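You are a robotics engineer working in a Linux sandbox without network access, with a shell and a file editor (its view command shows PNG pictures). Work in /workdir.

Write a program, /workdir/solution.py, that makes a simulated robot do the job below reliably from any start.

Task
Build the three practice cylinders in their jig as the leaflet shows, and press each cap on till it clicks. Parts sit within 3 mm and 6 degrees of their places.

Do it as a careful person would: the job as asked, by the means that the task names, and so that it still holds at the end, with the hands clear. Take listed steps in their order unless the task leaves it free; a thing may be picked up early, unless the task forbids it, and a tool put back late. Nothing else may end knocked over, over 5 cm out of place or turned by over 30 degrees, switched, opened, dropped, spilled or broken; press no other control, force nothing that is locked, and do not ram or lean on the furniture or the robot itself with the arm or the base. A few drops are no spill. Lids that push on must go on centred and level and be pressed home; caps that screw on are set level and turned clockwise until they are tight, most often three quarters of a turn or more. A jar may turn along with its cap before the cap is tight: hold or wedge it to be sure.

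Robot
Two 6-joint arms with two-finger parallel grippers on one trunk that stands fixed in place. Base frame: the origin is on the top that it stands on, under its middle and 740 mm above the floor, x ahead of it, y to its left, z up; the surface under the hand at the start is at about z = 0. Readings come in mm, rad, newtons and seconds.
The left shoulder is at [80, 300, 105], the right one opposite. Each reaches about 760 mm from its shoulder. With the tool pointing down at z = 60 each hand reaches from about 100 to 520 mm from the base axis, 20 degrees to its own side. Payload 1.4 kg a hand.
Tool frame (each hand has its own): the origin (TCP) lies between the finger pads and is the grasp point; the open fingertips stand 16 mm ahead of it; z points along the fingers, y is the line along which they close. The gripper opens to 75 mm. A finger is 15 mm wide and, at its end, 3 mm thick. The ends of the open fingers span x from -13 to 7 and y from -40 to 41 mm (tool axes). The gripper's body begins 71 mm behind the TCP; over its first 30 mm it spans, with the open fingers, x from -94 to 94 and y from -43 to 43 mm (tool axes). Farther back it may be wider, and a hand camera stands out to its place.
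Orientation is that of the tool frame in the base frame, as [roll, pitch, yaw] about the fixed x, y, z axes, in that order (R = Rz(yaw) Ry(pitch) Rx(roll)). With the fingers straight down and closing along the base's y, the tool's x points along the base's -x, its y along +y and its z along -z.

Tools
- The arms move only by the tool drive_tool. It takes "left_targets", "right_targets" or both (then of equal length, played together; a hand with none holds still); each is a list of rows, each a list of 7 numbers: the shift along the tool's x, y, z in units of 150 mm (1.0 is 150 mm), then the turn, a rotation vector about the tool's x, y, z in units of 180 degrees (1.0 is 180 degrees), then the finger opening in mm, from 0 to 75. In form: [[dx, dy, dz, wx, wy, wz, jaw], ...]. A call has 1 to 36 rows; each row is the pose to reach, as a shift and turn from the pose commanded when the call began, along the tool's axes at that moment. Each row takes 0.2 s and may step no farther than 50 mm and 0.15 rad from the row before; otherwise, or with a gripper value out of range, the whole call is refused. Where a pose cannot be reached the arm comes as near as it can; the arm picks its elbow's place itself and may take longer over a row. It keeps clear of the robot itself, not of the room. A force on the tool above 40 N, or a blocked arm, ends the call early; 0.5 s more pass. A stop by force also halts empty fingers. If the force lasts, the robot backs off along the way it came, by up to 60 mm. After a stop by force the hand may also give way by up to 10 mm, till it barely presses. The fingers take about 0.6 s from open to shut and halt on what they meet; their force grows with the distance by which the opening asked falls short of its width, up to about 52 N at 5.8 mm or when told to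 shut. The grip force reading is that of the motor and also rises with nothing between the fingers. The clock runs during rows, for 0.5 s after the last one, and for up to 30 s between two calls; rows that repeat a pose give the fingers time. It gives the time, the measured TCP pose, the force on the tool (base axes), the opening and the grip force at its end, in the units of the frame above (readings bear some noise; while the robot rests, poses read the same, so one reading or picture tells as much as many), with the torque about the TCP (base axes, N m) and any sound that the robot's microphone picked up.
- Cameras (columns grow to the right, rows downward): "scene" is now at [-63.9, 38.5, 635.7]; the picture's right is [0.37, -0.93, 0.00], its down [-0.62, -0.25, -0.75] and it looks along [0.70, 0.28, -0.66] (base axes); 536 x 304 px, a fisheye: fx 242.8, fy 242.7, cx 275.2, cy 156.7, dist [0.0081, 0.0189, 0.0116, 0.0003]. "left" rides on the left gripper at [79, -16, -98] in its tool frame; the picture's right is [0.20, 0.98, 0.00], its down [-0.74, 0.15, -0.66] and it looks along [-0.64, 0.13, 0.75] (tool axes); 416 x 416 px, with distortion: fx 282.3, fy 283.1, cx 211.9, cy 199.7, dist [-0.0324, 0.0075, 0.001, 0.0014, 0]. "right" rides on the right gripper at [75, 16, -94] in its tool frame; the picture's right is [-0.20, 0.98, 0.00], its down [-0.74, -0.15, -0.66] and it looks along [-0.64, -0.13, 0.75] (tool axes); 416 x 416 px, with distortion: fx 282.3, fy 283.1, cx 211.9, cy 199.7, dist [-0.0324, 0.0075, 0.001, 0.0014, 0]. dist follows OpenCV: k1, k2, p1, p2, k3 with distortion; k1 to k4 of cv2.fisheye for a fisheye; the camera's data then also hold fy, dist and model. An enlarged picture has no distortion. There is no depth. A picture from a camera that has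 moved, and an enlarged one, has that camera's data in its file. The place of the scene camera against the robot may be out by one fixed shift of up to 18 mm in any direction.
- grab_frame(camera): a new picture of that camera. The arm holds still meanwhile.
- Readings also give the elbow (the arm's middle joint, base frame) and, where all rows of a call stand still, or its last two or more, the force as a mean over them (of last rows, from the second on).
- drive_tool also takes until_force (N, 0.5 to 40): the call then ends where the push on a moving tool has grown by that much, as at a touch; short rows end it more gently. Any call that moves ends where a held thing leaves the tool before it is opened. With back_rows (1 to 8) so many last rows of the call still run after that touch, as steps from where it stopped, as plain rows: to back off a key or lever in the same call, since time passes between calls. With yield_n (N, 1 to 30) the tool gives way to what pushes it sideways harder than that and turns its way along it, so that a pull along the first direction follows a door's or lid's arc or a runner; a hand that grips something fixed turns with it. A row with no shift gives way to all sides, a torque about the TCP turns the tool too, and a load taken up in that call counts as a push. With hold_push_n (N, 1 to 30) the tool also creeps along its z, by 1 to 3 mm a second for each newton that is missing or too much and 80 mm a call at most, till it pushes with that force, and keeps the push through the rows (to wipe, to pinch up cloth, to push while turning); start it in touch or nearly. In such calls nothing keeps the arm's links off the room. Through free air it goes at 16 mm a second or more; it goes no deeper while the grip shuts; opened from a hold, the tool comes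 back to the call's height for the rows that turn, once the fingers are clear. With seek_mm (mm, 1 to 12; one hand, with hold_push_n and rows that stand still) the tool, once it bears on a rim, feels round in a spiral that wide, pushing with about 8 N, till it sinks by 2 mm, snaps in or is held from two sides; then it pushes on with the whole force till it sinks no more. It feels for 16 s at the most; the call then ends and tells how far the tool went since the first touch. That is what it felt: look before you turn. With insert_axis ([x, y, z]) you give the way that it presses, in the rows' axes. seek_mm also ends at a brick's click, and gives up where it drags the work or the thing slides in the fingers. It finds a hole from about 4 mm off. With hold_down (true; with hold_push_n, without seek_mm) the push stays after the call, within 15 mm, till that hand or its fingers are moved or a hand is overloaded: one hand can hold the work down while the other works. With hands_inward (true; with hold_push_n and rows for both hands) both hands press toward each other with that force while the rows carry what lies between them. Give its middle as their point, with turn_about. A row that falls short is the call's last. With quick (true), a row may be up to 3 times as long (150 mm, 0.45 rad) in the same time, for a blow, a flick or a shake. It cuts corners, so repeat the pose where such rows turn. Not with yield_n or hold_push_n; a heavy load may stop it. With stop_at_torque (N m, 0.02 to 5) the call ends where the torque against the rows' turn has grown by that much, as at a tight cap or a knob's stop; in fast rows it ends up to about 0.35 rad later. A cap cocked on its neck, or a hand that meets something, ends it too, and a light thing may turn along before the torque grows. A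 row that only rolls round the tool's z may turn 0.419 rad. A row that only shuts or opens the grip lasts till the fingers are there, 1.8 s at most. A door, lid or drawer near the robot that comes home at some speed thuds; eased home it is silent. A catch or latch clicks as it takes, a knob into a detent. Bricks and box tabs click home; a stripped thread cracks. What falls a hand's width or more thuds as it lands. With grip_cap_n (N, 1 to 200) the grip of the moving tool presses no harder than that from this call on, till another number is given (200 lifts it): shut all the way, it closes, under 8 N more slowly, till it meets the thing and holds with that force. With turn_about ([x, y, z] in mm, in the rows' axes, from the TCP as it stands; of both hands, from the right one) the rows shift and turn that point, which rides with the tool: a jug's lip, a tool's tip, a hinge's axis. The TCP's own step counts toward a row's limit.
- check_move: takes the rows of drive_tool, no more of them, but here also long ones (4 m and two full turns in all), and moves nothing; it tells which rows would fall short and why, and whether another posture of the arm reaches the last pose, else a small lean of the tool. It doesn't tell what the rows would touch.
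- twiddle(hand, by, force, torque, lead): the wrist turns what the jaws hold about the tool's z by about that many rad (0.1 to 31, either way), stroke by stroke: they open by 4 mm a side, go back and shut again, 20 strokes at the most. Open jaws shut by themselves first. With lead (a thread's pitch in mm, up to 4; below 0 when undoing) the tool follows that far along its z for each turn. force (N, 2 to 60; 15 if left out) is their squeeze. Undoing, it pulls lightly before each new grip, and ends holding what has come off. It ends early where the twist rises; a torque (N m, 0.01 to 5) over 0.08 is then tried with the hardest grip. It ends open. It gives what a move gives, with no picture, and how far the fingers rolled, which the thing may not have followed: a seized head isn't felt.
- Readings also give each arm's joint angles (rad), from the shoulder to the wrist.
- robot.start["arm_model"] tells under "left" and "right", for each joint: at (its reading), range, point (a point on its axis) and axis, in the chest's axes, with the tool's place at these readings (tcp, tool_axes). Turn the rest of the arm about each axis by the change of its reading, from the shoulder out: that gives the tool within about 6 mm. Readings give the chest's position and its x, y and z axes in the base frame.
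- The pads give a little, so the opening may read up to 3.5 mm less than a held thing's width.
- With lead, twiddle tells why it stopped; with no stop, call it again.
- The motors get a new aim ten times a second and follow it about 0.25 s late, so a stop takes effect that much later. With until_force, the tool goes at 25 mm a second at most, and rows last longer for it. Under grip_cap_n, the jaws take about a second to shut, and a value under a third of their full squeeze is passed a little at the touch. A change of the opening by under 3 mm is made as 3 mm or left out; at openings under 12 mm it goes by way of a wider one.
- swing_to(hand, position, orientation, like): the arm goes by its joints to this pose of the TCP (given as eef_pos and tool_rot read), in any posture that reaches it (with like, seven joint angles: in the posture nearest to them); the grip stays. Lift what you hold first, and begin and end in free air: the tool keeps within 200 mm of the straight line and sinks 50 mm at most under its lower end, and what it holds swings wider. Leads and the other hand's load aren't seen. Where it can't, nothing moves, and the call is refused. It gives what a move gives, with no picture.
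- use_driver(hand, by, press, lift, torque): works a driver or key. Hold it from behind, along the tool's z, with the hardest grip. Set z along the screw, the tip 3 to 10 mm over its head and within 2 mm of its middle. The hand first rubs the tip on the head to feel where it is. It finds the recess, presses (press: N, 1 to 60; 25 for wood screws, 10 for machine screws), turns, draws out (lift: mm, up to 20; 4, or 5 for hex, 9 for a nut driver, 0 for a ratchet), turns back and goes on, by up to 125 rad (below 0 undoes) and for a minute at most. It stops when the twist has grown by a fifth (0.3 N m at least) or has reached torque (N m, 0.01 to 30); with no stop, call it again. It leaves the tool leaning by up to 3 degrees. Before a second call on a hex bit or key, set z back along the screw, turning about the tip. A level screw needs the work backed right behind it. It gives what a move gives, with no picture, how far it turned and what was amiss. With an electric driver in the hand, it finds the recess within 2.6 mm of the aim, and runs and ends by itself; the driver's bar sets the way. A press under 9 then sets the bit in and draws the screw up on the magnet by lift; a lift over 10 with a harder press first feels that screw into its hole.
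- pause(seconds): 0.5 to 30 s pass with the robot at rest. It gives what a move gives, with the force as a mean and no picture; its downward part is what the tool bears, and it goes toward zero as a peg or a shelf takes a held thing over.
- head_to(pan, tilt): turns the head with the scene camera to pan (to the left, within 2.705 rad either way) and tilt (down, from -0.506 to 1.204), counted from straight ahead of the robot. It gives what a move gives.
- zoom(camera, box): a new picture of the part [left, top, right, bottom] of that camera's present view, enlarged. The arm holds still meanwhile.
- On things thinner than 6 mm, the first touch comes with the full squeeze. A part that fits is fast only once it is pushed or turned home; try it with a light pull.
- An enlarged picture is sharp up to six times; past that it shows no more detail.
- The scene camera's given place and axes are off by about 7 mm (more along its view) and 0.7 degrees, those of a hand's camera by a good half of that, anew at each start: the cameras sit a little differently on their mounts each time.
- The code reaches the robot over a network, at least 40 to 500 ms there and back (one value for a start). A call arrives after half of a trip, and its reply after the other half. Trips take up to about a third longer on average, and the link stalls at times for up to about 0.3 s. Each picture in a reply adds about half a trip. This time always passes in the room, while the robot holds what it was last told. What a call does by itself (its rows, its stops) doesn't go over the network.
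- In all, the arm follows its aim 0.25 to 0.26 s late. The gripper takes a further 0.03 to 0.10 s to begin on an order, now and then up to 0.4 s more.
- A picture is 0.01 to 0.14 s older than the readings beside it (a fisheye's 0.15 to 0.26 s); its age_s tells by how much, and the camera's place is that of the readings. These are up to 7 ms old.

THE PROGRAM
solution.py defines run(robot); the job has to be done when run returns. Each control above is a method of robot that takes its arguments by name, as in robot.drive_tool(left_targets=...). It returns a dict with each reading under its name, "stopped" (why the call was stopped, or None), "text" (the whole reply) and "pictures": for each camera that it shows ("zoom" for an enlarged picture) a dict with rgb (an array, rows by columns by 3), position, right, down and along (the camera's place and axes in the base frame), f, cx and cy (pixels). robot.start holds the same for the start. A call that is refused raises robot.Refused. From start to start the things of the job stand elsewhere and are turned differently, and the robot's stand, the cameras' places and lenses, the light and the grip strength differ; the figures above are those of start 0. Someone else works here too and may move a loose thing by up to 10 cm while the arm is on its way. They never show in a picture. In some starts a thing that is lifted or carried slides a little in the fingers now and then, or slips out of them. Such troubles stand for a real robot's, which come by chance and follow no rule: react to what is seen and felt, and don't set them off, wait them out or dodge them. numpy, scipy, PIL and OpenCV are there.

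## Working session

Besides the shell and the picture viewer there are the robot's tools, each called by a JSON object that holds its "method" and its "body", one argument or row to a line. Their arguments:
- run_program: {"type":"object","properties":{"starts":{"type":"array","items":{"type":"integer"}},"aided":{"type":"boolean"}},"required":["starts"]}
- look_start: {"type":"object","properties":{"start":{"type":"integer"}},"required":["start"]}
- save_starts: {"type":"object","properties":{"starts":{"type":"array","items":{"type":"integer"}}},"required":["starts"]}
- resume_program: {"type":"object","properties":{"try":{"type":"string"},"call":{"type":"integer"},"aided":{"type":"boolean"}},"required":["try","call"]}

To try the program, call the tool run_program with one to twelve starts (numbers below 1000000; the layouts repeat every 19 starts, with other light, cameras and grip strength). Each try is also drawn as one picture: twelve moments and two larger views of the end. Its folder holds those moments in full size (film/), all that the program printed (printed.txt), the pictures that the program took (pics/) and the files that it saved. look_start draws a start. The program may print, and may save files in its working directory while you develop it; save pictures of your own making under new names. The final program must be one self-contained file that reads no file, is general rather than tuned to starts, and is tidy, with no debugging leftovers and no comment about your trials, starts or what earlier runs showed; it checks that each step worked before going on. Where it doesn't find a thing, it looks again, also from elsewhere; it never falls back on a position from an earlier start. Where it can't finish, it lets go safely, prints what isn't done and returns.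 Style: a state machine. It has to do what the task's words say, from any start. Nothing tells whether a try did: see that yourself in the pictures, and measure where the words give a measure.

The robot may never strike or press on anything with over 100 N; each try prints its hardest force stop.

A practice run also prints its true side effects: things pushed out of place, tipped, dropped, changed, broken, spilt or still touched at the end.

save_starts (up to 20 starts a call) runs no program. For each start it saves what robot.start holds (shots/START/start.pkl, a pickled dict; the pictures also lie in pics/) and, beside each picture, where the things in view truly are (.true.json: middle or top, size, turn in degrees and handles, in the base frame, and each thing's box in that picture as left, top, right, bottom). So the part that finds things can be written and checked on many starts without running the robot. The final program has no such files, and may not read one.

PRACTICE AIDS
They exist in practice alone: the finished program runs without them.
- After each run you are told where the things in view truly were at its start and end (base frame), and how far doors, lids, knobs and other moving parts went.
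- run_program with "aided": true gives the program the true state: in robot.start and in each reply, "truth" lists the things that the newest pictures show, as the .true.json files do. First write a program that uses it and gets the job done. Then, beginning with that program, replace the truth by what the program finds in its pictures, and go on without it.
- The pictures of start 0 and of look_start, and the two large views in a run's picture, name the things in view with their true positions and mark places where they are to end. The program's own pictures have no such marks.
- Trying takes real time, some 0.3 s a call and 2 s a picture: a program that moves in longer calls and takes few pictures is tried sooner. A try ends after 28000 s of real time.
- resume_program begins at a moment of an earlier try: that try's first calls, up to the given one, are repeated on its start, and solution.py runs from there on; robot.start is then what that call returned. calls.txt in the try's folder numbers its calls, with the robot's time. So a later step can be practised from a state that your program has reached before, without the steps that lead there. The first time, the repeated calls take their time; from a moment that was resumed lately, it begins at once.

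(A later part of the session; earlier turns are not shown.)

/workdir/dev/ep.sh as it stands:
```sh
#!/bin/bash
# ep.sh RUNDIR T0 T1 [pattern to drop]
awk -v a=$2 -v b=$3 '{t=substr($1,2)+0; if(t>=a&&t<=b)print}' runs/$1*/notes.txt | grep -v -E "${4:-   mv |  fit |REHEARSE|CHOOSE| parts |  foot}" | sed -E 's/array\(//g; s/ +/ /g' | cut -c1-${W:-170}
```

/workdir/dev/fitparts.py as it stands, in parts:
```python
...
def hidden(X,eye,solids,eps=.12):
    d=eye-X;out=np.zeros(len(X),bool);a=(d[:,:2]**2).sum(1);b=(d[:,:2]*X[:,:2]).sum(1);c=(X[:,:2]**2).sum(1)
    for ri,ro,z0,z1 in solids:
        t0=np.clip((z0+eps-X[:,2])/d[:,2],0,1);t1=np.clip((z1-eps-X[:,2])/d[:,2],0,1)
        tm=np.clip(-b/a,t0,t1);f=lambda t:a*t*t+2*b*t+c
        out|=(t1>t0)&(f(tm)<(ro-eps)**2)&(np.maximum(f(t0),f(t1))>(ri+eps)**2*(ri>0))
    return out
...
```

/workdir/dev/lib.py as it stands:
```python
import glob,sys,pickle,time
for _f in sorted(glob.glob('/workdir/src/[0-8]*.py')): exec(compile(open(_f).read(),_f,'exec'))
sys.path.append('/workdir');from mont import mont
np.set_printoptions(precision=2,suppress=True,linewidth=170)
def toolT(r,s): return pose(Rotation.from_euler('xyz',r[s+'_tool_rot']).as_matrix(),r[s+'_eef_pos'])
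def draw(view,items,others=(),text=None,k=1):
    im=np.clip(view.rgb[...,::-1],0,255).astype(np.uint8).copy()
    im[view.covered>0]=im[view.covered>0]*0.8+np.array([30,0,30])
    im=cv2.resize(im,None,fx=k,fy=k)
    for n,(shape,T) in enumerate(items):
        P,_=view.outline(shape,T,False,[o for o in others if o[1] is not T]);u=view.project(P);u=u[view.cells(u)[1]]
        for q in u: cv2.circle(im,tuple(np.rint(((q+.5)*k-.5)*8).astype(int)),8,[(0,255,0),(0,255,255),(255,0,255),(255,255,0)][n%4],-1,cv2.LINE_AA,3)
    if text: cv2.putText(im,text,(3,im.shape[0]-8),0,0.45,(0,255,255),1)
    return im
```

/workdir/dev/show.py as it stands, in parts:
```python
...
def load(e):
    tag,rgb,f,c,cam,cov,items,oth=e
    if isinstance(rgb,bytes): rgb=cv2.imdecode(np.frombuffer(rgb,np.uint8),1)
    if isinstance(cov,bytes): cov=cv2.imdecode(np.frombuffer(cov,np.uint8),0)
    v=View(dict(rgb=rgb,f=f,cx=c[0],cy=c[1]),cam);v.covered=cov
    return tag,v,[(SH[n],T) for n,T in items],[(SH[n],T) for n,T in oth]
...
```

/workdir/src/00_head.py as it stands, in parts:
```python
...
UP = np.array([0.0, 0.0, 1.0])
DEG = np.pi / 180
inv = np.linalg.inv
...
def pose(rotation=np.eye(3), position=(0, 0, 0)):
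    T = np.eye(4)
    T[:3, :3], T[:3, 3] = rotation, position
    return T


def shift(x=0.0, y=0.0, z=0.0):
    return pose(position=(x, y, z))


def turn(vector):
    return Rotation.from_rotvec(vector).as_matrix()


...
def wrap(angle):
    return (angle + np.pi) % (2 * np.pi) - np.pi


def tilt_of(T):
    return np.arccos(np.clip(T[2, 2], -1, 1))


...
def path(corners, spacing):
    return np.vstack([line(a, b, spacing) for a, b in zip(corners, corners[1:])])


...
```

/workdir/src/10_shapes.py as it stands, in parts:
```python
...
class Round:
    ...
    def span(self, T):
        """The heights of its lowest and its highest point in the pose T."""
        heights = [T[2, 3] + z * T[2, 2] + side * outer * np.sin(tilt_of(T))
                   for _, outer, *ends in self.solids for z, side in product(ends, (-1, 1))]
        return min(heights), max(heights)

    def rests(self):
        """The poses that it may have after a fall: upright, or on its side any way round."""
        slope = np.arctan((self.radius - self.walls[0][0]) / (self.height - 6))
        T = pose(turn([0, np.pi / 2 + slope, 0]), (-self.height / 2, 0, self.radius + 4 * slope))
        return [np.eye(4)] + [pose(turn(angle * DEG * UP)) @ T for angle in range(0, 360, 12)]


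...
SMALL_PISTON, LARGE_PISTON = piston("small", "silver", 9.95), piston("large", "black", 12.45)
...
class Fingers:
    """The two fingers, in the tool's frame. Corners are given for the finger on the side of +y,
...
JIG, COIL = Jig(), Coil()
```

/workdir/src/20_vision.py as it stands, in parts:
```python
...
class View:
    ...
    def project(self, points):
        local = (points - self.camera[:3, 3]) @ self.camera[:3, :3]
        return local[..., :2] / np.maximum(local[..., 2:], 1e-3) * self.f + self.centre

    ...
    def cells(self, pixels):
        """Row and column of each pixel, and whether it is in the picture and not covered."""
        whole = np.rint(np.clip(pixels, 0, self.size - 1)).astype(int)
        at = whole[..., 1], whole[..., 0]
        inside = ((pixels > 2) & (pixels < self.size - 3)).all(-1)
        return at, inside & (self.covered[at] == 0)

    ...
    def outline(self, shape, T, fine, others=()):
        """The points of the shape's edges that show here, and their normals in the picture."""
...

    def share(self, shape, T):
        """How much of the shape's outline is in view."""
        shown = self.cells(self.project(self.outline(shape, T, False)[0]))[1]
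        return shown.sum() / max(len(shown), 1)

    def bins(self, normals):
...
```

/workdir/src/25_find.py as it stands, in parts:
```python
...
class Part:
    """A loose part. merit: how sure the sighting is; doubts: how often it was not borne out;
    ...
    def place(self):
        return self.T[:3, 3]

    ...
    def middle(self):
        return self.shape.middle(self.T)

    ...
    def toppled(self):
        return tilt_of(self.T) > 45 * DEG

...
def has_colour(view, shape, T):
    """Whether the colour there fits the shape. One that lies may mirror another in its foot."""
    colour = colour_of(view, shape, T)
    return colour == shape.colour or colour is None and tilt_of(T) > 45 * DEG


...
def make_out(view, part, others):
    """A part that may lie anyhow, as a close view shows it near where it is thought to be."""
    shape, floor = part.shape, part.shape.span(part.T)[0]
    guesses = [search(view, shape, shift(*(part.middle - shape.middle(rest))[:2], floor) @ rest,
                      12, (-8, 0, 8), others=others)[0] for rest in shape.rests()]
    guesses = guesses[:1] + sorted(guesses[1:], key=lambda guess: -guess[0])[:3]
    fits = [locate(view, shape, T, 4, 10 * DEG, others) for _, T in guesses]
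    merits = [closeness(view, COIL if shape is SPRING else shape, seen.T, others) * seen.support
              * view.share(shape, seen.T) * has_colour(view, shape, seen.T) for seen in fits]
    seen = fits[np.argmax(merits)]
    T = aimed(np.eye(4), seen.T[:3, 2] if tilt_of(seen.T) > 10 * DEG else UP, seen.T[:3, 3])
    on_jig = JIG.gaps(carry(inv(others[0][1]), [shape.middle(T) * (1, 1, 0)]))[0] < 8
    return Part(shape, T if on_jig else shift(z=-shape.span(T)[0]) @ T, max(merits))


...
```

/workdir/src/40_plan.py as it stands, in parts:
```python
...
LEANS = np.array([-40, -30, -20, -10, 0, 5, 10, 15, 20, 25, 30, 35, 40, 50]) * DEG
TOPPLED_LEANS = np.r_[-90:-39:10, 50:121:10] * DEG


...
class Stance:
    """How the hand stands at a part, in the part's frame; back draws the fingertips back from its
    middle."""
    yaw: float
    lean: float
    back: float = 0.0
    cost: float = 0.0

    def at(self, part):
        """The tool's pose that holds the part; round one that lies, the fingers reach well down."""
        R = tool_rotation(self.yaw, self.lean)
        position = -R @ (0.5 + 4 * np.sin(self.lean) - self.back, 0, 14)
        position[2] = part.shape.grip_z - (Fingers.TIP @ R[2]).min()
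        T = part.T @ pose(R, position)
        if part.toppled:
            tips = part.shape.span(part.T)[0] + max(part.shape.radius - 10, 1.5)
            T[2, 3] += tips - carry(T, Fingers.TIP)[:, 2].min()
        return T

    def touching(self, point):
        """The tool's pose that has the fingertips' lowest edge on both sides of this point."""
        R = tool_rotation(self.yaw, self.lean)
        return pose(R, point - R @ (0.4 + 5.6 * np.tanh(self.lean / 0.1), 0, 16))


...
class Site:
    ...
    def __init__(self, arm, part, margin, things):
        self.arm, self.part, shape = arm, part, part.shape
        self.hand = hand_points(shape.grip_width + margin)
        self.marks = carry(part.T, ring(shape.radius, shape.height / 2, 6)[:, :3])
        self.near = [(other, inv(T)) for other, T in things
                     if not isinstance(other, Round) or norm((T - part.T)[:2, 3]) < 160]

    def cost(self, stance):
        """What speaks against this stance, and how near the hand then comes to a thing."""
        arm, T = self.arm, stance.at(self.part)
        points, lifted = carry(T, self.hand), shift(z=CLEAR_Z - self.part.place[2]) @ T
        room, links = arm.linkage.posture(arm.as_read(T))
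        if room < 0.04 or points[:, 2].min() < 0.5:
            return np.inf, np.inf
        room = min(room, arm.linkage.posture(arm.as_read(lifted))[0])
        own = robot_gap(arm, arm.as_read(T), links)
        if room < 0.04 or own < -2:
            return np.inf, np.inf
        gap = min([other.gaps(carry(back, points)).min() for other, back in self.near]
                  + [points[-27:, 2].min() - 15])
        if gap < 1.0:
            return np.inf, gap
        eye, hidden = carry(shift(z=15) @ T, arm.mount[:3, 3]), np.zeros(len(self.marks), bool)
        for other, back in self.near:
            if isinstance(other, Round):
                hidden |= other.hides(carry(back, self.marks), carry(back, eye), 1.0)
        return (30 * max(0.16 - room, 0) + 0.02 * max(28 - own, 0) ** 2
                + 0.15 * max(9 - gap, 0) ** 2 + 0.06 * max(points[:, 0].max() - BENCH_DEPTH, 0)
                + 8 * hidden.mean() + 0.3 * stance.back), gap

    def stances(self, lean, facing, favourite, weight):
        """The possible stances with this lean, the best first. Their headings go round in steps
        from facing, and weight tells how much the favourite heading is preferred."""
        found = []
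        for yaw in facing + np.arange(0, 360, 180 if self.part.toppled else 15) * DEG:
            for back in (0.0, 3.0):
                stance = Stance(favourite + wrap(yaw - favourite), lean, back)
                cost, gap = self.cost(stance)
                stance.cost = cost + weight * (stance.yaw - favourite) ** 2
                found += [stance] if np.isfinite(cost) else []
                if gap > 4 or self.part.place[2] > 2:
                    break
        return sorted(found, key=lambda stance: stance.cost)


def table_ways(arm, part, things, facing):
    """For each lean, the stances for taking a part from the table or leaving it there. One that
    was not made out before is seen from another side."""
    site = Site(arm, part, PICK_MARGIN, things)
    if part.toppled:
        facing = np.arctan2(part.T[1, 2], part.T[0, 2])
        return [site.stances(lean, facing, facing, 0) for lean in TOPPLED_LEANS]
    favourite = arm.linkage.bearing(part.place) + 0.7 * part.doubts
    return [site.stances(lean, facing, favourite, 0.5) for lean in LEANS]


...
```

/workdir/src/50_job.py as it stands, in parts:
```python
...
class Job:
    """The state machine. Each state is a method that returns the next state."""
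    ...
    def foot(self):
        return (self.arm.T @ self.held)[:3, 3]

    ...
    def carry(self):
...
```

{"method": "run_program", "body": {
  "starts": [9,2,7,10],
  "aided": true
}}

```text
start 9: the program ran to its end; ended at 1072 s after 401 calls; force stops 0; side effects: none; picture: runs/028_start9/film.png
truly, at the start (base frame, mm): cylinder housing middle [381.0, 190.0, 13.0], turned -94.0 degrees; small piston middle [383.0, 19.0, 19.0], turned -123.0 degrees; cylinder housing middle [277.0, 263.0, 13.0], turned -58.0 degrees; large piston middle [431.0, 280.0, 19.0], turned -75.0 degrees; cylinder housing middle [389.0, 124.0, 13.0], turned -40.0 degrees; large piston middle [445.0, 409.0, 19.0], turned 3.0 degrees; cylinder cap middle [183.0, -138.0, 7.0], turned -41.0 degrees; cylinder cap middle [179.0, 24.0, 7.0], turned 91.0 degrees; cylinder cap middle [359.0, -66.0, 7.0], turned 67.0 degrees; valve coil middle [400.0, -350.0, 14.0], turned -90.0 degrees; blanking block middle [320.0, -286.0, 14.0], turned -90.0 degrees; solenoid valve middle [320.0, -344.0, 26.0], turned -90.0 degrees; valve coil middle [400.0, -410.0, 14.0], turned -90.0 degrees; solenoid valve middle [320.0, -402.0, 26.0], turned -90.0 degrees; seal plate middle [230.0, -284.0, 12.0], turned -90.0 degrees; valve coil middle [400.0, -470.0, 14.0], turned -90.0 degrees
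truly, at the end (base frame, mm): cylinder housing middle [283.0, 179.0, 19.0], turned -50.0 degrees; cylinder housing middle [283.0, 110.0, 19.0], turned 1.0 degrees; large piston middle [283.0, 110.0, 28.0], turned -75.0 degrees; cylinder housing middle [282.0, 40.0, 19.0], turned -10.0 degrees; large piston middle [444.0, 365.0, 9.0], turned -1.0 degrees; cylinder cap middle [183.0, -138.0, 7.0], turned -41.0 degrees; cylinder cap middle [179.0, 24.0, 7.0], turned 91.0 degrees; cylinder cap middle [361.0, -68.0, 7.0], turned 66.0 degrees; solenoid valve middle [320.0, -402.0, 26.0], turned -90.0 degrees; solenoid valve middle [320.0, -344.0, 26.0], turned -90.0 degrees; seal plate middle [230.0, -396.0, 12.0], turned -90.0 degrees; seal plate middle [230.0, -340.0, 12.0], turned -90.0 degrees; seal plate middle [230.0, -452.0, 12.0], turned -90.0 degrees; solenoid valve middle [320.0, -460.0, 26.0], turned -90.0 degrees; blanking block middle [320.0, -286.0, 14.0], turned -90.0 degrees; seal plate middle [230.0, -284.0, 12.0], turned -90.0 degrees
Done: black housing of the black cylinder
Done: silver housing of the silver cylinder
Done: red housing of the red cylinder
Trouble in 'carry': forced drop
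Done: large piston of the red cylinder
Trouble in 'carry': forced drop
Trouble in 'choose': no way to take the small piston
Trouble in 'choose': no way to take the small piston
Trouble in 'carry': the right arm stopped: stopped in row 5 (right hand): the held thing left the tool; the commanded pose is now the measured one
Trouble in 'choose': no way to take the small piston
Done: small piston of the black cylinder
Trouble in 'grasp': the large piston does not show plainly
Trouble in 'grasp': the large piston does not show plainly
Trouble in 'approach': the large piston is not where it was
Trouble in 'grasp': the large piston does not show plainly
Trouble in 'approach': the large piston is not where it was
Trouble in 'approach': the large piston is not where it was
Trouble in 'grasp': the large piston does not show plainly
Trouble in 'grasp': the large piston does not show plainly
Trouble in 'grasp': the large piston does not show plainly
Trouble in 'grasp': the large piston does not show plainly
Not done: large piston of the silver cylinder
Not done: spring of the black cylinder
Not done: spring of the red cylinder
Not done: spring of the silver cylinder
Not done: cap of the black cylinder
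Not done: cap of the red cylinder
Not done: cap of the silver cylinder
cpu 631

start 2: the program ran to its end; ended at 792 s after 336 calls; force stops 0; side effects: none; picture: runs/028_start2/film.png
truly, at the start (base frame, mm): cylinder housing middle [468.0, 105.0, 13.0], turned -28.0 degrees; small piston middle [347.0, 136.0, 19.0], turned 104.0 degrees; piston spring middle [497.0, -332.0, 6.0], turned -37.0 degrees; cylinder housing middle [152.0, 10.0, 13.0], turned 58.0 degrees; large piston middle [430.0, -34.0, 19.0], turned -15.0 degrees; cylinder housing middle [149.0, -183.0, 13.0], turned 123.0 degrees; large piston middle [480.0, 4.0, 19.0], turned 49.0 degrees; piston spring middle [405.0, -242.0, 6.0], turned -27.0 degrees; cylinder cap middle [478.0, -181.0, 7.0], turned -86.0 degrees; cylinder cap middle [265.0, -137.0, 7.0], turned 126.0 degrees; cylinder cap middle [225.0, -343.0, 7.0], turned 36.0 degrees; cylinder leaflet middle [661.0, -264.0, 133.0], turned -90.0 degrees; seal plate middle [280.0, -590.0, 12.0], turned -90.0 degrees; solenoid valve middle [370.0, -652.0, 26.0], turned -90.0 degrees; seal plate middle [280.0, -646.0, 12.0], turned -90.0 degrees; solenoid valve middle [370.0, -710.0, 26.0], turned -90.0 degrees
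truly, at the end (base frame, mm): cylinder housing middle [332.0, -70.0, 19.0], turned -28.0 degrees; small piston middle [370.0, 108.0, 8.0], turned 1.0 degrees; cylinder housing middle [333.0, -141.0, 19.0], turned -3.0 degrees; large piston middle [333.0, -141.0, 28.0], turned 139.0 degrees; cylinder housing middle [333.0, -211.0, 19.0], turned 107.0 degrees; large piston middle [333.0, -211.0, 28.0], turned 92.0 degrees; piston spring middle [405.0, -242.0, 6.0], turned -27.0 degrees; cylinder cap middle [478.0, -181.0, 7.0], turned -86.0 degrees; cylinder cap middle [265.0, -137.0, 7.0], turned 126.0 degrees; cylinder cap middle [225.0, -343.0, 7.0], turned 36.0 degrees; seal plate middle [280.0, -534.0, 12.0], turned -90.0 degrees; blanking block middle [370.0, -536.0, 14.0], turned -90.0 degrees; seal plate middle [280.0, -590.0, 12.0], turned -90.0 degrees; solenoid valve middle [370.0, -594.0, 26.0], turned -90.0 degrees; seal plate middle [280.0, -646.0, 12.0], turned -90.0 degrees; valve coil middle [450.0, -600.0, 14.0], turned -90.0 degrees
Trouble in 'approach': the red housing is not where it was
Done: red housing of the red cylinder
Done: silver housing of the silver cylinder
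Done: black housing of the black cylinder
Trouble in 'carry': forced drop
Trouble in 'carry': forced drop
Trouble in 'carry': forced drop
Trouble in 'choose': no way to take the small piston
Trouble in 'choose': no way to take the small piston
Trouble in 'choose': no way to take the small piston
Trouble in 'choose': no way to take the small piston
Trouble in 'choose': no way to take the small piston
Trouble in 'choose': no way to take the small piston
Trouble in 'choose': no way to take the small piston
Trouble in 'choose': no way to take the small piston
Trouble in 'choose': no way to take the small piston
Done: large piston of the red cylinder
Done: large piston of the silver cylinder
Not done: small piston of the black cylinder
Not done: spring of the black cylinder
Not done: spring of the red cylinder
Not done: spring of the silver cylinder
Not done: cap of the black cylinder
Not done: cap of the red cylinder
Not done: cap of the silver cylinder
cpu 481

start 7: the program ran to its end; ended at 857 s after 313 calls; force stops 0; side effects: none; picture: runs/028_start7/film.png
truly, at the start (base frame, mm): cylinder housing middle [265.0, 218.0, 13.0], turned -10.0 degrees; small piston middle [181.0, 17.0, 19.0], turned 5.0 degrees; cylinder housing middle [413.0, 136.0, 13.0], turned -90.0 degrees; large piston middle [208.0, 62.0, 19.0], turned -39.0 degrees; cylinder housing middle [558.0, 282.0, 13.0], turned -146.0 degrees; large piston middle [481.0, 234.0, 19.0], turned -98.0 degrees; cylinder cap middle [324.0, -160.0, 7.0], turned 5.0 degrees; cylinder cap middle [250.0, -60.0, 7.0], turned 165.0 degrees; cylinder cap middle [158.0, -219.0, 7.0], turned -68.0 degrees; blanking block middle [370.0, -336.0, 14.0], turned -90.0 degrees; solenoid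 valve middle [370.0, -394.0, 26.0], turned -90.0 degrees; valve coil middle [450.0, -400.0, 14.0], turned -90.0 degrees; seal plate middle [280.0, -334.0, 12.0], turned -90.0 degrees; seal plate middle [280.0, -390.0, 12.0], turned -90.0 degrees; solenoid valve middle [370.0, -452.0, 26.0], turned -90.0 degrees; valve coil middle [450.0, -460.0, 14.0], turned -90.0 degrees
truly, at the end (base frame, mm): cylinder housing middle [333.0, 130.0, 19.0], turned 36.0 degrees; cylinder housing middle [333.0, 60.0, 19.0], turned -61.0 degrees; large piston middle [178.0, 40.0, 9.0], turned -76.0 degrees; cylinder housing middle [333.0, -11.0, 19.0], turned -146.0 degrees; large piston middle [505.0, 202.0, 9.0], turned -155.0 degrees; cylinder cap middle [324.0, -160.0, 7.0], turned 5.0 degrees; cylinder cap middle [250.0, -60.0, 7.0], turned 165.0 degrees; cylinder cap middle [158.0, -219.0, 7.0], turned -68.0 degrees; seal plate middle [280.0, -390.0, 12.0], turned -90.0 degrees; seal plate middle [280.0, -334.0, 12.0], turned -90.0 degrees; seal plate middle [280.0, -446.0, 12.0], turned -90.0 degrees; solenoid valve middle [370.0, -394.0, 26.0], turned -90.0 degrees; blanking block middle [370.0, -336.0, 14.0], turned -90.0 degrees; solenoid valve middle [370.0, -452.0, 26.0], turned -90.0 degrees; seal plate middle [280.0, -502.0, 12.0], turned -90.0 degrees; solenoid valve middle [370.0, -510.0, 26.0], turned -90.0 degrees
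Done: red housing of the red cylinder
Done: black housing of the black cylinder
Done: silver housing of the silver cylinder
Trouble in 'carry': forced drop
Trouble in 'carry': forced drop
Done: small piston of the black cylinder
Trouble in 'carry': forced drop
Trouble in 'choose': no way to take the large piston
Trouble in 'choose': no way to take the large piston
Trouble in 'choose': no way to take the large piston
Trouble in 'choose': no way to take the large piston
Trouble in 'choose': no way to take the large piston
Trouble in 'choose': no way to take the large piston
Trouble in 'choose': no way to take the large piston
Trouble in 'choose': no way to take the large piston
Trouble in 'choose': no way to take the large piston
Trouble in 'choose': no way to take the large piston
Trouble in 'choose': no way to take the large piston
Trouble in 'choose': no way to take the large piston
Trouble in 'choose': no way to take the large piston
Trouble in 'choose': no way to take the large piston
Trouble in 'choose': no way to take the large piston
Trouble in 'choose': no way to take the large piston
Trouble in 'choose': no way to take the large piston
Trouble in 'choose': no way to take the large piston
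Not done: large piston of the red cylinder
Not done: large piston of the silver cylinder
Not done: spring of the black cylinder
Not done: spring of the red cylinder
Not done: spring of the silver cylinder
Not done: cap of the black cylinder
Not done: cap of the red cylinder
Not done: cap of the silver cylinder
cpu 677

start 10: the program ran to its end; ended at 617 s after 280 calls; force stops 0; side effects: none; picture: runs/028_start10/film.png
truly, at the start (base frame, mm): cylinder housing middle [253.0, 3.0, 13.0], turned 66.0 degrees; small piston middle [418.0, 246.0, 19.0], turned 143.0 degrees; cylinder housing middle [96.0, 131.0, 13.0], turned 58.0 degrees; large piston middle [259.0, 130.0, 19.0], turned -48.0 degrees; cylinder housing middle [362.0, 161.0, 13.0], turned 137.0 degrees; large piston middle [409.0, -133.0, 19.0], turned 65.0 degrees; cylinder cap middle [479.0, -352.0, 7.0], turned -31.0 degrees; cylinder cap middle [191.0, -246.0, 7.0], turned -159.0 degrees; cylinder cap middle [451.0, -226.0, 7.0], turned 13.0 degrees; blanking block middle [370.0, -486.0, 14.0], turned -90.0 degrees; cylinder leaflet middle [649.0, -151.0, 133.0], turned -93.0 degrees; seal plate middle [280.0, -540.0, 12.0], turned -90.0 degrees; seal plate middle [280.0, -596.0, 12.0], turned -90.0 degrees; solenoid valve middle [370.0, -660.0, 26.0], turned -90.0 degrees; seal plate middle [280.0, -652.0, 12.0], turned -90.0 degrees
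truly, at the end (base frame, mm): cylinder housing middle [333.0, -20.0, 19.0], turned 97.0 degrees; small piston middle [333.0, -20.0, 28.0], turned 158.0 degrees; piston spring middle [389.0, -25.0, 6.0], turned -86.0 degrees; cylinder housing middle [332.0, -90.0, 19.0], turned -47.0 degrees; large piston middle [332.0, -90.0, 28.0], turned -17.0 degrees; cylinder housing middle [333.0, -160.0, 19.0], turned 46.0 degrees; large piston middle [380.0, -94.0, 9.0], turned 24.0 degrees; cylinder cap middle [479.0, -352.0, 7.0], turned -31.0 degrees; cylinder cap middle [191.0, -246.0, 7.0], turned -159.0 degrees; cylinder cap middle [451.0, -226.0, 7.0], turned 13.0 degrees; seal plate middle [280.0, -484.0, 12.0], turned -90.0 degrees; blanking block middle [370.0, -486.0, 14.0], turned -90.0 degrees; seal plate middle [280.0, -540.0, 12.0], turned -90.0 degrees; solenoid valve middle [370.0, -544.0, 26.0], turned -90.0 degrees; seal plate middle [280.0, -596.0, 12.0], turned -90.0 degrees; solenoid valve middle [370.0, -602.0, 26.0], turned -90.0 degrees
Done: red housing of the red cylinder
Done: black housing of the black cylinder
Done: silver housing of the silver cylinder
Trouble in 'carry': forced drop
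Trouble in 'carry': forced drop
Done: small piston of the black cylinder
Done: large piston of the red cylinder
Trouble in 'choose': no way to take the large piston
Trouble in 'choose': no way to take the large piston
Trouble in 'choose': no way to take the large piston
Trouble in 'choose': no way to take the large piston
Trouble in 'choose': no way to take the large piston
Trouble in 'choose': no way to take the large piston
Trouble in 'choose': no way to take the large piston
Trouble in 'choose': no way to take the large piston
Trouble in 'choose': no way to take the large piston
Trouble in 'choose': no way to take the large piston
Not done: large piston of the silver cylinder
Not done: spring of the black cylinder
Not done: spring of the red cylinder
Not done: spring of the silver cylinder
Not done: cap of the black cylinder
Not done: cap of the red cylinder
Not done: cap of the silver cylinder
cpu 408
```

```bash
cd /workdir; cp -r src src_028; python3 - <<'E'
import sys;sys.path.append('dev');from sub import sub
sub('src/40_plan.py',[
('''    """How the hand stands at a part, in the part's frame; back draws the fingertips back from its
    middle."""
    yaw: float
    lean: float
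    back: float = 0.0
''','''    """How the hand stands at a part, in the part's frame. back draws the fingertips back from its
    middle; skew turns them against one that lies, which swings round as they close."""
    yaw: float
    lean: float
    back: float = 0.0
    skew: float = 0.0
'''),
('''            tips = part.shape.span(part.T)[0] + max(part.shape.radius - 10, 1.5)
            T[2, 3] += tips - carry(T, Fingers.TIP)[:, 2].min()
''','''            grip = carry(part.T, part.shape.grip_z * UP)
            T = pose(turn(self.skew * UP), grip) @ shift(*-grip) @ T
            tips = part.shape.span(part.T)[0] + max(part.shape.radius - 10, 1.5)
            T[2, 3] += tips - carry(T, Fingers.TIP)[:, 2].min()
'''),
('''        self.near = [(other, inv(T)) for other, T in things
''','''        self.near = [(other, inv(T)) for other, T in things + [(shape, part.T)] * part.toppled
'''),
('+ 8 * hidden.mean() + 0.3 * stance.back), gap','+ 8 * hidden.mean() + 0.3 * stance.back + 20 * stance.skew ** 2), gap'),
('''        found = []
        for yaw in facing + np.arange(0, 360, 180 if self.part.toppled else 15) * DEG:
            for back in (0.0, 3.0):
                stance = Stance(favourite + wrap(yaw - favourite), lean, back)
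''','''        turns = product((0, 180), SKEWS) if self.part.toppled else product(range(0, 360, 15), [0])
        found = []
        for yaw, skew in turns:
            for back in (0.0, 3.0):
                stance = Stance(favourite + wrap(facing + yaw * DEG - favourite), lean, back, skew)
'''),
('TOPPLED_LEANS = np.r_[-90:-39:10, 50:121:10] * DEG\n','TOPPLED_LEANS = np.r_[-90:-39:10, 50:141:10] * DEG\nSKEWS = np.array([0, -18, 18, -36, 36]) * DEG\n'),
])
sub('src/25_find.py',[("return tilt_of(self.T) > 45 * DEG","return bool(tilt_of(self.T) > 45 * DEG)")])
E
cd dev; cat > t_feas.py <<'E'
from lib import *
class R:
    start=pickle.load(open('/workdir/shots/2/start.pkl','rb'));Refused=Exception
R.start.setdefault('text','')
job=Job(R);job.jig=shift(333,-140)
def ok(x,y,shape):
    n=0
    for rest in shape.rests()[1::3]:
        p=Part(shape,shift(x,y)@rest)
        n+=any(any(table_ways(a,p,[(JIG,shift(0,-2000))],0)) for a in job.arms)
    return n
for sk in (SKEWS[:1],SKEWS):
    SKEWS=sk;t=time.time()
    for x in (130,200,300,400,460,520): print(x,[ok(x,y,LARGE_PISTON) for y in (0,100,200,300,400)])
    print(time.time()-t)
E
python3 t_feas.py
```

```text
130 [2, 2, 2, 1, 2]
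200 [2, 2, 2, 2, 2]
300 [2, 2, 2, 2, 2]
400 [2, 2, 2, 2, 2]
460 [2, 2, 2, 2, 2]
520 [2, 2, 2, 2, 2]
27.49296283721924
130 [2, 2, 2, 1, 2]
200 [2, 2, 2, 2, 2]
300 [2, 2, 2, 2, 2]
400 [2, 2, 2, 2, 2]
460 [2, 2, 2, 2, 2]
520 [2, 2, 2, 2, 2]
25.214454412460327
```

```bash
cd /workdir; python3 - <<'E'
import sys;sys.path.append('dev');from sub import sub
sub('src/40_plan.py',[
('facing = np.arctan2(part.T[1, 2], part.T[0, 2])','facing = np.arctan2(-part.T[2, 1], -part.T[2, 0])'),
('''        turns = product((0, 180), SKEWS) if self.part.toppled else product(range(0, 360, 15), [0])
        found = []
        for yaw, skew in turns:
''','''        part, found = self.part, []
        for yaw, skew in product(range(0, 360, 180 if part.toppled else 15),
                                 SKEWS if part.toppled and part.handled else [0]):
'''),
('if gap > 4 or self.part.place[2] > 2:','if gap > 4 or part.place[2] > 2:'),
])
E
cd dev; sed -i 's/p=Part(shape,shift(x,y)@rest)/p=Part(shape,shift(x,y)@rest,handled=True)/' t_feas.py; python3 t_feas.py
```

```text
130 [10, 10, 10, 3, 10]
200 [10, 10, 10, 10, 10]
300 [10, 10, 10, 10, 10]
400 [10, 10, 10, 10, 10]
460 [10, 10, 10, 10, 10]
520 [10, 10, 10, 10, 10]
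24.29492735862732
130 [10, 10, 10, 3, 10]
200 [10, 10, 10, 10, 10]
300 [10, 10, 10, 10, 10]
400 [10, 10, 10, 10, 10]
460 [10, 10, 10, 10, 10]
520 [10, 10, 10, 10, 10]
18.80633568763733
```

```bash
cd /workdir; X="   mv |  fit |REHEARSE|CHOOSE| parts |  foot|restance|APPROACH|GRASP|CARRY|ALIGN|INSERT|RELEASE|CHECK|is_at|SET_DOWN|LET_GO|SEEK|housing|SWEEP|merit 0.[01]|fallen|blocked"; W=140 dev/ep.sh 028_start9 280 800 "$X" | sed 's/of the [a-z]* cylinder//' | head -60
```

```text
[295] make_out #79 at [304.8 47. 10.9] [311.6 53.6 -0.4] [ 8.1 5.6 -1.5] merit 0.30
[295] make_out #80 at [374.6 -9.4 19.6] [378.4 -12. 7.9] [-1.4 -9.8 -1.7] merit 0.44
[295] make_out #81 at [299.4 30. 7.6] [302.8 33.8 1. ] [-9.6 2.1 -1.6] merit 0.91
[295] make_out #82 at [295.9 14. 7.6] [293.7 8.2 -1.3] [-4.5 -8.8 -1.6] merit 0.24
[295] make_out #83 at [317.4 27.1 7.6] [314.3 18.3 -4.4] [-1.1 -9.8 -1.8] merit 0.67
[295] !! choose Trouble('no way to take the small piston')
[321] make_out #87 at [302.8 33.8 1. ] [301.4 44.2 9.3] [-8.9 4.4 -1.4] merit 0.22
[321] make_out #88 at [387. -19.9 7.6] [380.6 -13.7 7.7] [-1.5 -9.8 -1.6] merit 0.56
[321] make_out #89 at [297.3 36.1 7.6] [303. 47. 12.3] [ 0. 0. 10.] merit 0.64
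[321] make_out #90 at [295.7 15.3 7.6] [288.1 12.7 -0.5] [-0.9 -9.8 -1.5] merit 0.33
[321] make_out #91 at [371.1 -9.3 19.6] [383.2 -16.2 8. ] [-1.7 -9.8 -1.4] merit 0.67
[321] ===== small piston  [386.4 2.4] right [ -60. -279.9 -40. -44.7] 0.00 cost 18.91 spot ([290., -80., 0.]), [0., 0.,
[358] again #93 [-0.9 -5.6 -2.9]
[362] locate look_closely #94 small piston sup 0.84 cl 0.72 d [ 0.9 -5.2 5. ] tilt [-12.8 -55.3] silver
[364] locate look_closely #95 small piston sup 0.91 cl 0.75 d [ 1.1 -0.8 -0.9] tilt [-12.9 -55.2] silver
[370] !! carry Trouble('the right arm stopped: stopped in row 5 (right hand): the held thing left the tool; the commanded pose is now the me
[374] make_out #97 at [384.2 -15.5 19. ] [398.2 -24.1 7.8] [ 3.2 9.3 -1.5] merit 0.58
[374] make_out #98 at [401.6 -20.3 7.6] [400.1 -22.6 8.1] [ 3.2 9.4 -1.3] merit 0.63
[374] make_out #99 at [302.8 52.7 19.6] [293. 43.1 39.3] [ 0. 0. 10.] merit 0.23
[374] make_out #101 at [302.1 17.4 7.6] [305.4 34.9 -2.2] [-9.8 1.7 -1.2] merit 0.84
[374] !! choose Trouble('no way to take the small piston')
[415] make_out #106 at [297.7 35.3 7.6] [303.9 43.5 11.2] [ 0. 0. 10.] merit 0.37
[415] make_out #107 at [393.2 -9.8 19.6] [407.4 -21.9 8.4] [ 3.1 9.3 -2. ] merit 0.52
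[415] make_out #108 at [296.3 14.8 7.6] [290.2 11.9 -0.1] [-3. -9.4 -1.9] merit 0.31
[415] ===== small piston  [401.5 -39.6] left [ 70. 71.7 50. -14.7] 0.00 cost 11.54 spot ([450., 220., 0.]), [0., 0., 1.
[459] again #111 [ 6. -2.3 -1.9]
[463] locate look_closely #112 small piston sup 0.95 cl 0.65 d [-2.8 -3.6 3.9] tilt [17.4 53.4] silver
[465] locate look_closely #113 small piston sup 0.99 cl 0.66 d [-0.9 2. 1.8] tilt [17.1 53.2] silver
[489] make_out #115 at [455.6 217.2 19. ] [454.4 213.3 19. ] [ 0. 0. 10.] merit 0.62
[489] make_out #116 at [452.7 214. 19. ] [454.3 213.3 19. ] [ 0. 0. 10.] merit 0.64
[489] make_out #120 at [515.3 185.2 7.6] [525.3 179.1 8.7] [ 2. 9.5 -2.2] merit 0.27
[489] ===== small piston  [454.3 213.3] left [ 10. -14.7 10. 0.3] 0.00 cost 0.02 spot None
[521] again #121 [-1.5 -0.1 -4.7]
[525] locate look_closely #122 small piston sup 0.92 cl 0.76 d [-0. 0.2 -0.1] tilt [-1.5 1.8] silver
[526] locate look_closely #123 small piston sup 0.97 cl 0.77 d [ 1. 1.9 -0.3] tilt [-0.6 0.5] silver
[534] locate measure_held #124 small piston sup 0.84 cl 0.73 d [ 0.9 -1.9 0.3] tilt [-0.8 0.1] silver
[547] ===== large piston  [456.7 389.9] left [ 70. -91.6 50. -59.7] 0.00 cost 11.54 spot ([290., -80., 0.]), [0., 0., 
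[566] again #131 [-5.6 2.3 -3.5]
[570] locate look_closely #132 large piston sup 0.83 cl 0.66 d [-0.1 -0.4 -6.2] tilt [ 1.7 -56. ] brass
[570] !! grasp Trouble('the large piston does not show plainly')
[578] make_out #134 at [456.8 371.3 9.7] [461.9 369. 9.3] [-0. -9.8 -2.1] merit 0.53
[578] make_out #135 at [461.8 370. 9. ] [460.9 368.9 9.1] [ 0.1 -9.7 -2.3] merit 0.61
[578] ===== large piston  [460.8 387.4] left [ 70. -89.6 50. -59.7] 0.00 cost 11.54 spot ([290., -80., 0.]), [0., 0., 
[614] again #137 [-5.1 0.5 -3.6]
[618] locate look_closely #138 large piston sup 0.87 cl 0.67 d [ 0.8 -0.1 0. ] tilt [ 1.6 -55.8] brass
[618] !! grasp Trouble('the large piston does not show plainly')
[625] make_out #140 at [461.3 369. 9. ] [463.9 368.7 9.4] [ 0.3 -9.7 -2.6] merit 0.64
[625] make_out #141 at [459.2 368.1 21. ] [465.5 368.6 9. ] [ 0.1 -9.7 -2.3] merit 0.56
[625] ===== large piston  [463.4 387. ] left [ 70. -88.5 50. -59.7] 0.00 cost 11.67 spot ([290., -80., 0.]), [0., 0., 
[657] again #143 None
[657] !! approach Trouble('the large piston is not where it was')
[683] make_out #150 at [460.2 366.4 21. ] [468. 369.3 9.7] [ 1. -9.6 -2.8] merit 0.28
[718] make_out #157 at [463.9 368.7 9.4] [470. 363. 9.5] [-0.1 -9.8 -2. ] merit 0.33
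[718] make_out #158 at [468.5 365.3 9. ] [463.4 367.2 9.5] [ 0.2 -9.6 -2.7] merit 0.41
[718] ===== large piston  [462.9 385.6] left [ 70. -88.6 50. -59.7] 0.00 cost 12.35 spot ([290., -80., 0.]), [0., 0., 
[744] again #159 [-1.8 3.1 -2.9]
[749] locate look_closely #160 large piston sup 0.89 cl 0.68 d [0.6 1.2 1. ] tilt [ 1.9 -55.9] brass
[749] !! grasp Trouble('the large piston does not show plainly')
[756] make_out #162 at [463.5 367.2 9.7] [467.4 365. 9.1] [ 0. -9.7 -2.3] merit 0.60
[756] make_out #163 at [465.2 365.3 21. ] [467.6 364.9 9.1] [ 0. -9.7 -2.2] merit 0.59
```

```bash
cd /workdir; python3 - <<'E'
import sys;sys.path.append('dev');from sub import sub
sub('src/20_vision.py',[('''    def share(self, shape, T):
        """How much of the shape's outline is in view."""
        shown = self.cells(self.project(self.outline(shape, T, False)[0]))[1]
        return shown.sum() / max(len(shown), 1)
''','''    def share(self, shape, T, others=()):
        """How much of the shape's outline is in view."""
        shown = self.cells(self.project(self.outline(shape, T, False, others)[0]))[1]
        return shown.sum() / max(len(self.outline(shape, T, False)[0]), 1)
''')])
sub('src/25_find.py',[
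('* view.share(shape, seen.T) * has_colour(view, shape, seen.T) for seen in fits]','* view.share(shape, seen.T, others) * has_colour(view, shape, seen.T)\n              for seen in fits]'),
('''One that lies may mirror another in its foot."""''','''One that lies may mirror the yellow tape."""'''),
('colour is None and tilt_of(T) > 45 * DEG','colour in (None, "brass") and tilt_of(T) > 45 * DEG'),
])
E
awk 'length>100{print FILENAME":"FNR}' src/*.py; ./build.sh dbg.py dbg_drop.py
```

```text
1885 solution.py
```

{"method": "run_program", "body": {
  "starts": [9,2,7,10],
  "aided": true
}}

```text
start 9: the program ran to its end; ended at 907 s after 385 calls; force stops 0; side effects: none; picture: runs/029_start9/film.png
truly, at the start (base frame, mm): cylinder housing middle [381.0, 190.0, 13.0], turned -94.0 degrees; small piston middle [383.0, 19.0, 19.0], turned -123.0 degrees; cylinder housing middle [277.0, 263.0, 13.0], turned -58.0 degrees; large piston middle [431.0, 280.0, 19.0], turned -75.0 degrees; cylinder housing middle [389.0, 124.0, 13.0], turned -40.0 degrees; large piston middle [445.0, 409.0, 19.0], turned 3.0 degrees; cylinder cap middle [183.0, -138.0, 7.0], turned -41.0 degrees; cylinder cap middle [179.0, 24.0, 7.0], turned 91.0 degrees; cylinder cap middle [359.0, -66.0, 7.0], turned 67.0 degrees; valve coil middle [400.0, -350.0, 14.0], turned -90.0 degrees; blanking block middle [320.0, -286.0, 14.0], turned -90.0 degrees; solenoid valve middle [320.0, -344.0, 26.0], turned -90.0 degrees; valve coil middle [400.0, -410.0, 14.0], turned -90.0 degrees; solenoid valve middle [320.0, -402.0, 26.0], turned -90.0 degrees; seal plate middle [230.0, -284.0, 12.0], turned -90.0 degrees; valve coil middle [400.0, -470.0, 14.0], turned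 -90.0 degrees
truly, at the end (base frame, mm): cylinder housing middle [282.0, 180.0, 19.0], turned -46.0 degrees; cylinder housing middle [283.0, 110.0, 19.0], turned 2.0 degrees; large piston middle [457.0, 238.0, 9.0], turned 63.0 degrees; cylinder housing middle [283.0, 39.0, 19.0], turned -11.0 degrees; large piston middle [283.0, 39.0, 28.0], turned -62.0 degrees; cylinder cap middle [183.0, -138.0, 7.0], turned -41.0 degrees; cylinder cap middle [179.0, 24.0, 7.0], turned 91.0 degrees; cylinder cap middle [359.0, -66.0, 7.0], turned 67.0 degrees; solenoid valve middle [320.0, -344.0, 26.0], turned -90.0 degrees; solenoid valve middle [320.0, -402.0, 26.0], turned -90.0 degrees; seal plate middle [230.0, -396.0, 12.0], turned -90.0 degrees; seal plate middle [230.0, -340.0, 12.0], turned -90.0 degrees; blanking block middle [320.0, -286.0, 14.0], turned -90.0 degrees; solenoid valve middle [320.0, -460.0, 26.0], turned -90.0 degrees; seal plate middle [230.0, -452.0, 12.0], turned -90.0 degrees; seal plate middle [230.0, -284.0, 12.0], turned -90.0 degrees
Done: black housing of the black cylinder
Done: silver housing of the silver cylinder
Done: red housing of the red cylinder
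Trouble in 'carry': forced drop
Trouble in 'carry': forced drop
Trouble in 'carry': forced drop
Done: small piston of the black cylinder
Trouble in 'grasp': the fingers do not get down round the large piston
Trouble in 'grasp': the fingers do not get down round the large piston
Trouble in 'grasp': the fingers do not get down round the large piston
Trouble in 'grasp': the fingers do not get down round the large piston
Trouble in 'grasp': the fingers do not get down round the large piston
Trouble in 'grasp': the fingers do not get down round the large piston
Trouble in 'grasp': the fingers do not get down round the large piston
Trouble in 'grasp': the fingers do not get down round the large piston
Done: large piston of the silver cylinder
Not done: large piston of the red cylinder
Not done: spring of the black cylinder
Not done: spring of the red cylinder
Not done: spring of the silver cylinder
Not done: cap of the black cylinder
Not done: cap of the red cylinder
Not done: cap of the silver cylinder
cpu 449

start 2: the program ran to its end; ended at 469 s after 273 calls; force stops 0; side effects: none; picture: runs/029_start2/film.png
truly, at the start (base frame, mm): cylinder housing middle [468.0, 105.0, 13.0], turned -28.0 degrees; small piston middle [347.0, 136.0, 19.0], turned 104.0 degrees; piston spring middle [497.0, -332.0, 6.0], turned -37.0 degrees; cylinder housing middle [152.0, 10.0, 13.0], turned 58.0 degrees; large piston middle [430.0, -34.0, 19.0], turned -15.0 degrees; cylinder housing middle [149.0, -183.0, 13.0], turned 123.0 degrees; large piston middle [480.0, 4.0, 19.0], turned 49.0 degrees; piston spring middle [405.0, -242.0, 6.0], turned -27.0 degrees; cylinder cap middle [478.0, -181.0, 7.0], turned -86.0 degrees; cylinder cap middle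 [265.0, -137.0, 7.0], turned 126.0 degrees; cylinder cap middle [225.0, -343.0, 7.0], turned 36.0 degrees; cylinder leaflet middle [661.0, -264.0, 133.0], turned -90.0 degrees; seal plate middle [280.0, -590.0, 12.0], turned -90.0 degrees; solenoid valve middle [370.0, -652.0, 26.0], turned -90.0 degrees; seal plate middle [280.0, -646.0, 12.0], turned -90.0 degrees; solenoid valve middle [370.0, -710.0, 26.0], turned -90.0 degrees
truly, at the end (base frame, mm): cylinder housing middle [333.0, -70.0, 19.0], turned -13.0 degrees; cylinder housing middle [334.0, -140.0, 19.0], turned -16.0 degrees; large piston middle [333.0, -211.0, 28.0], turned 122.0 degrees; cylinder housing middle [333.0, -211.0, 19.0], turned 108.0 degrees; large piston middle [334.0, -140.0, 28.0], turned 5.0 degrees; piston spring middle [405.0, -242.0, 6.0], turned -27.0 degrees; cylinder cap middle [478.0, -181.0, 7.0], turned -86.0 degrees; cylinder cap middle [265.0, -137.0, 7.0], turned 126.0 degrees; cylinder cap middle [225.0, -343.0, 7.0], turned 36.0 degrees; seal plate middle [280.0, -534.0, 12.0], turned -90.0 degrees; blanking block middle [370.0, -536.0, 14.0], turned -90.0 degrees; seal plate middle [280.0, -590.0, 12.0], turned -90.0 degrees; solenoid valve middle [370.0, -594.0, 26.0], turned -90.0 degrees; seal plate middle [280.0, -646.0, 12.0], turned -90.0 degrees; valve coil middle [450.0, -600.0, 14.0], turned -90.0 degrees
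Done: red housing of the red cylinder
Done: silver housing of the silver cylinder
Done: black housing of the black cylinder
Trouble in 'carry': forced drop
Trouble in 'carry': forced drop
Done: large piston of the red cylinder
Done: small piston of the black cylinder
Done: large piston of the silver cylinder
Not done: spring of the black cylinder
Not done: spring of the red cylinder
Not done: spring of the silver cylinder
Not done: cap of the black cylinder
Not done: cap of the red cylinder
Not done: cap of the silver cylinder
cpu 176

start 7: the program ran to its end; ended at 594 s after 337 calls; force stops 0; side effects: none; picture: runs/029_start7/film.png
truly, at the start (base frame, mm): cylinder housing middle [265.0, 218.0, 13.0], turned -10.0 degrees; small piston middle [181.0, 17.0, 19.0], turned 5.0 degrees; cylinder housing middle [413.0, 136.0, 13.0], turned -90.0 degrees; large piston middle [208.0, 62.0, 19.0], turned -39.0 degrees; cylinder housing middle [558.0, 282.0, 13.0], turned -146.0 degrees; large piston middle [481.0, 234.0, 19.0], turned -98.0 degrees; cylinder cap middle [324.0, -160.0, 7.0], turned 5.0 degrees; cylinder cap middle [250.0, -60.0, 7.0], turned 165.0 degrees; cylinder cap middle [158.0, -219.0, 7.0], turned -68.0 degrees; blanking block middle [370.0, -336.0, 14.0], turned -90.0 degrees; solenoid valve middle [370.0, -394.0, 26.0], turned -90.0 degrees; valve coil middle [450.0, -400.0, 14.0], turned -90.0 degrees; seal plate middle [280.0, -334.0, 12.0], turned -90.0 degrees; seal plate middle [280.0, -390.0, 12.0], turned -90.0 degrees; solenoid valve middle [370.0, -452.0, 26.0], turned -90.0 degrees; valve coil middle [450.0, -460.0, 14.0], turned -90.0 degrees
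truly, at the end (base frame, mm): cylinder housing middle [332.0, 130.0, 19.0], turned 36.0 degrees; cylinder housing middle [333.0, 60.0, 19.0], turned -59.0 degrees; large piston middle [333.0, -10.0, 28.0], turned 174.0 degrees; piston spring middle [403.0, 22.0, 6.0], turned -38.0 degrees; cylinder housing middle [333.0, -10.0, 19.0], turned -146.0 degrees; large piston middle [333.0, 59.0, 28.0], turned -32.0 degrees; cylinder cap middle [324.0, -160.0, 7.0], turned 5.0 degrees; cylinder cap middle [250.0, -60.0, 7.0], turned 165.0 degrees; cylinder cap middle [158.0, -219.0, 7.0], turned -68.0 degrees; seal plate middle [280.0, -390.0, 12.0], turned -90.0 degrees; seal plate middle [280.0, -334.0, 12.0], turned -90.0 degrees; seal plate middle [280.0, -446.0, 12.0], turned -90.0 degrees; solenoid valve middle [370.0, -394.0, 26.0], turned -90.0 degrees; blanking block middle [370.0, -336.0, 14.0], turned -90.0 degrees; solenoid valve middle [370.0, -452.0, 26.0], turned -90.0 degrees; seal plate middle [280.0, -502.0, 12.0], turned -90.0 degrees
Done: red housing of the red cylinder
Done: black housing of the black cylinder
Done: silver housing of the silver cylinder
Trouble in 'carry': forced drop
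Trouble in 'carry': forced drop
Done: small piston of the black cylinder
Trouble in 'carry': forced drop
Done: large piston of the red cylinder
Done: large piston of the silver cylinder
Not done: spring of the black cylinder
Not done: spring of the red cylinder
Not done: spring of the silver cylinder
Not done: cap of the black cylinder
Not done: cap of the red cylinder
Not done: cap of the silver cylinder
cpu 288

start 10: the program ran to its end; ended at 637 s after 354 calls; force stops 0; side effects: none; picture: runs/029_start10/film.png
truly, at the start (base frame, mm): cylinder housing middle [253.0, 3.0, 13.0], turned 66.0 degrees; small piston middle [418.0, 246.0, 19.0], turned 143.0 degrees; cylinder housing middle [96.0, 131.0, 13.0], turned 58.0 degrees; large piston middle [259.0, 130.0, 19.0], turned -48.0 degrees; cylinder housing middle [362.0, 161.0, 13.0], turned 137.0 degrees; large piston middle [409.0, -133.0, 19.0], turned 65.0 degrees; cylinder cap middle [479.0, -352.0, 7.0], turned -31.0 degrees; cylinder cap middle [191.0, -246.0, 7.0], turned -159.0 degrees; cylinder cap middle [451.0, -226.0, 7.0], turned 13.0 degrees; blanking block middle [370.0, -486.0, 14.0], turned -90.0 degrees; cylinder leaflet middle [649.0, -151.0, 133.0], turned -93.0 degrees; seal plate middle [280.0, -540.0, 12.0], turned -90.0 degrees; seal plate middle [280.0, -596.0, 12.0], turned -90.0 degrees; solenoid valve middle [370.0, -660.0, 26.0], turned -90.0 degrees; seal plate middle [280.0, -652.0, 12.0], turned -90.0 degrees
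truly, at the end (base frame, mm): cylinder housing middle [333.0, -20.0, 19.0], turned 3.0 degrees; small piston middle [332.0, -20.0, 28.0], turned -119.0 degrees; cylinder housing middle [333.0, -90.0, 19.0], turned -47.0 degrees; cylinder housing middle [333.0, -160.0, 19.0], turned 45.0 degrees; large piston middle [333.0, -160.0, 28.0], turned -148.0 degrees; cylinder cap middle [479.0, -352.0, 7.0], turned -31.0 degrees; cylinder cap middle [191.0, -246.0, 7.0], turned -159.0 degrees; cylinder cap middle [451.0, -226.0, 7.0], turned 13.0 degrees; seal plate middle [280.0, -484.0, 12.0], turned -90.0 degrees; blanking block middle [370.0, -486.0, 14.0], turned -90.0 degrees; seal plate middle [280.0, -540.0, 12.0], turned -90.0 degrees; solenoid valve middle [370.0, -544.0, 26.0], turned -90.0 degrees; seal plate middle [280.0, -596.0, 12.0], turned -90.0 degrees; solenoid valve middle [370.0, -602.0, 26.0], turned -90.0 degrees; valve coil middle [450.0, -550.0, 14.0], turned -90.0 degrees; seal plate middle [280.0, -652.0, 12.0], turned -90.0 degrees
Done: red housing of the red cylinder
Trouble in 'approach': the black housing is not where it was
Done: black housing of the black cylinder
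Trouble in 'carry': the silver housing has slipped
Trouble in 'put_aside': the right arm stopped: stopped in row 1 (right hand): the held thing left the tool; the commanded pose is now the measured one
Done: silver housing of the silver cylinder
Trouble in 'carry': forced drop
Trouble in 'carry': forced drop
Trouble in 'carry': forced drop
Done: large piston of the red cylinder
Done: small piston of the black cylinder
Done: large piston of the silver cylinder
Not done: spring of the black cylinder
Not done: spring of the red cylinder
Not done: spring of the silver cylinder
Not done: cap of the black cylinder
Not done: cap of the red cylinder
Not done: cap of the silver cylinder
cpu 280
```

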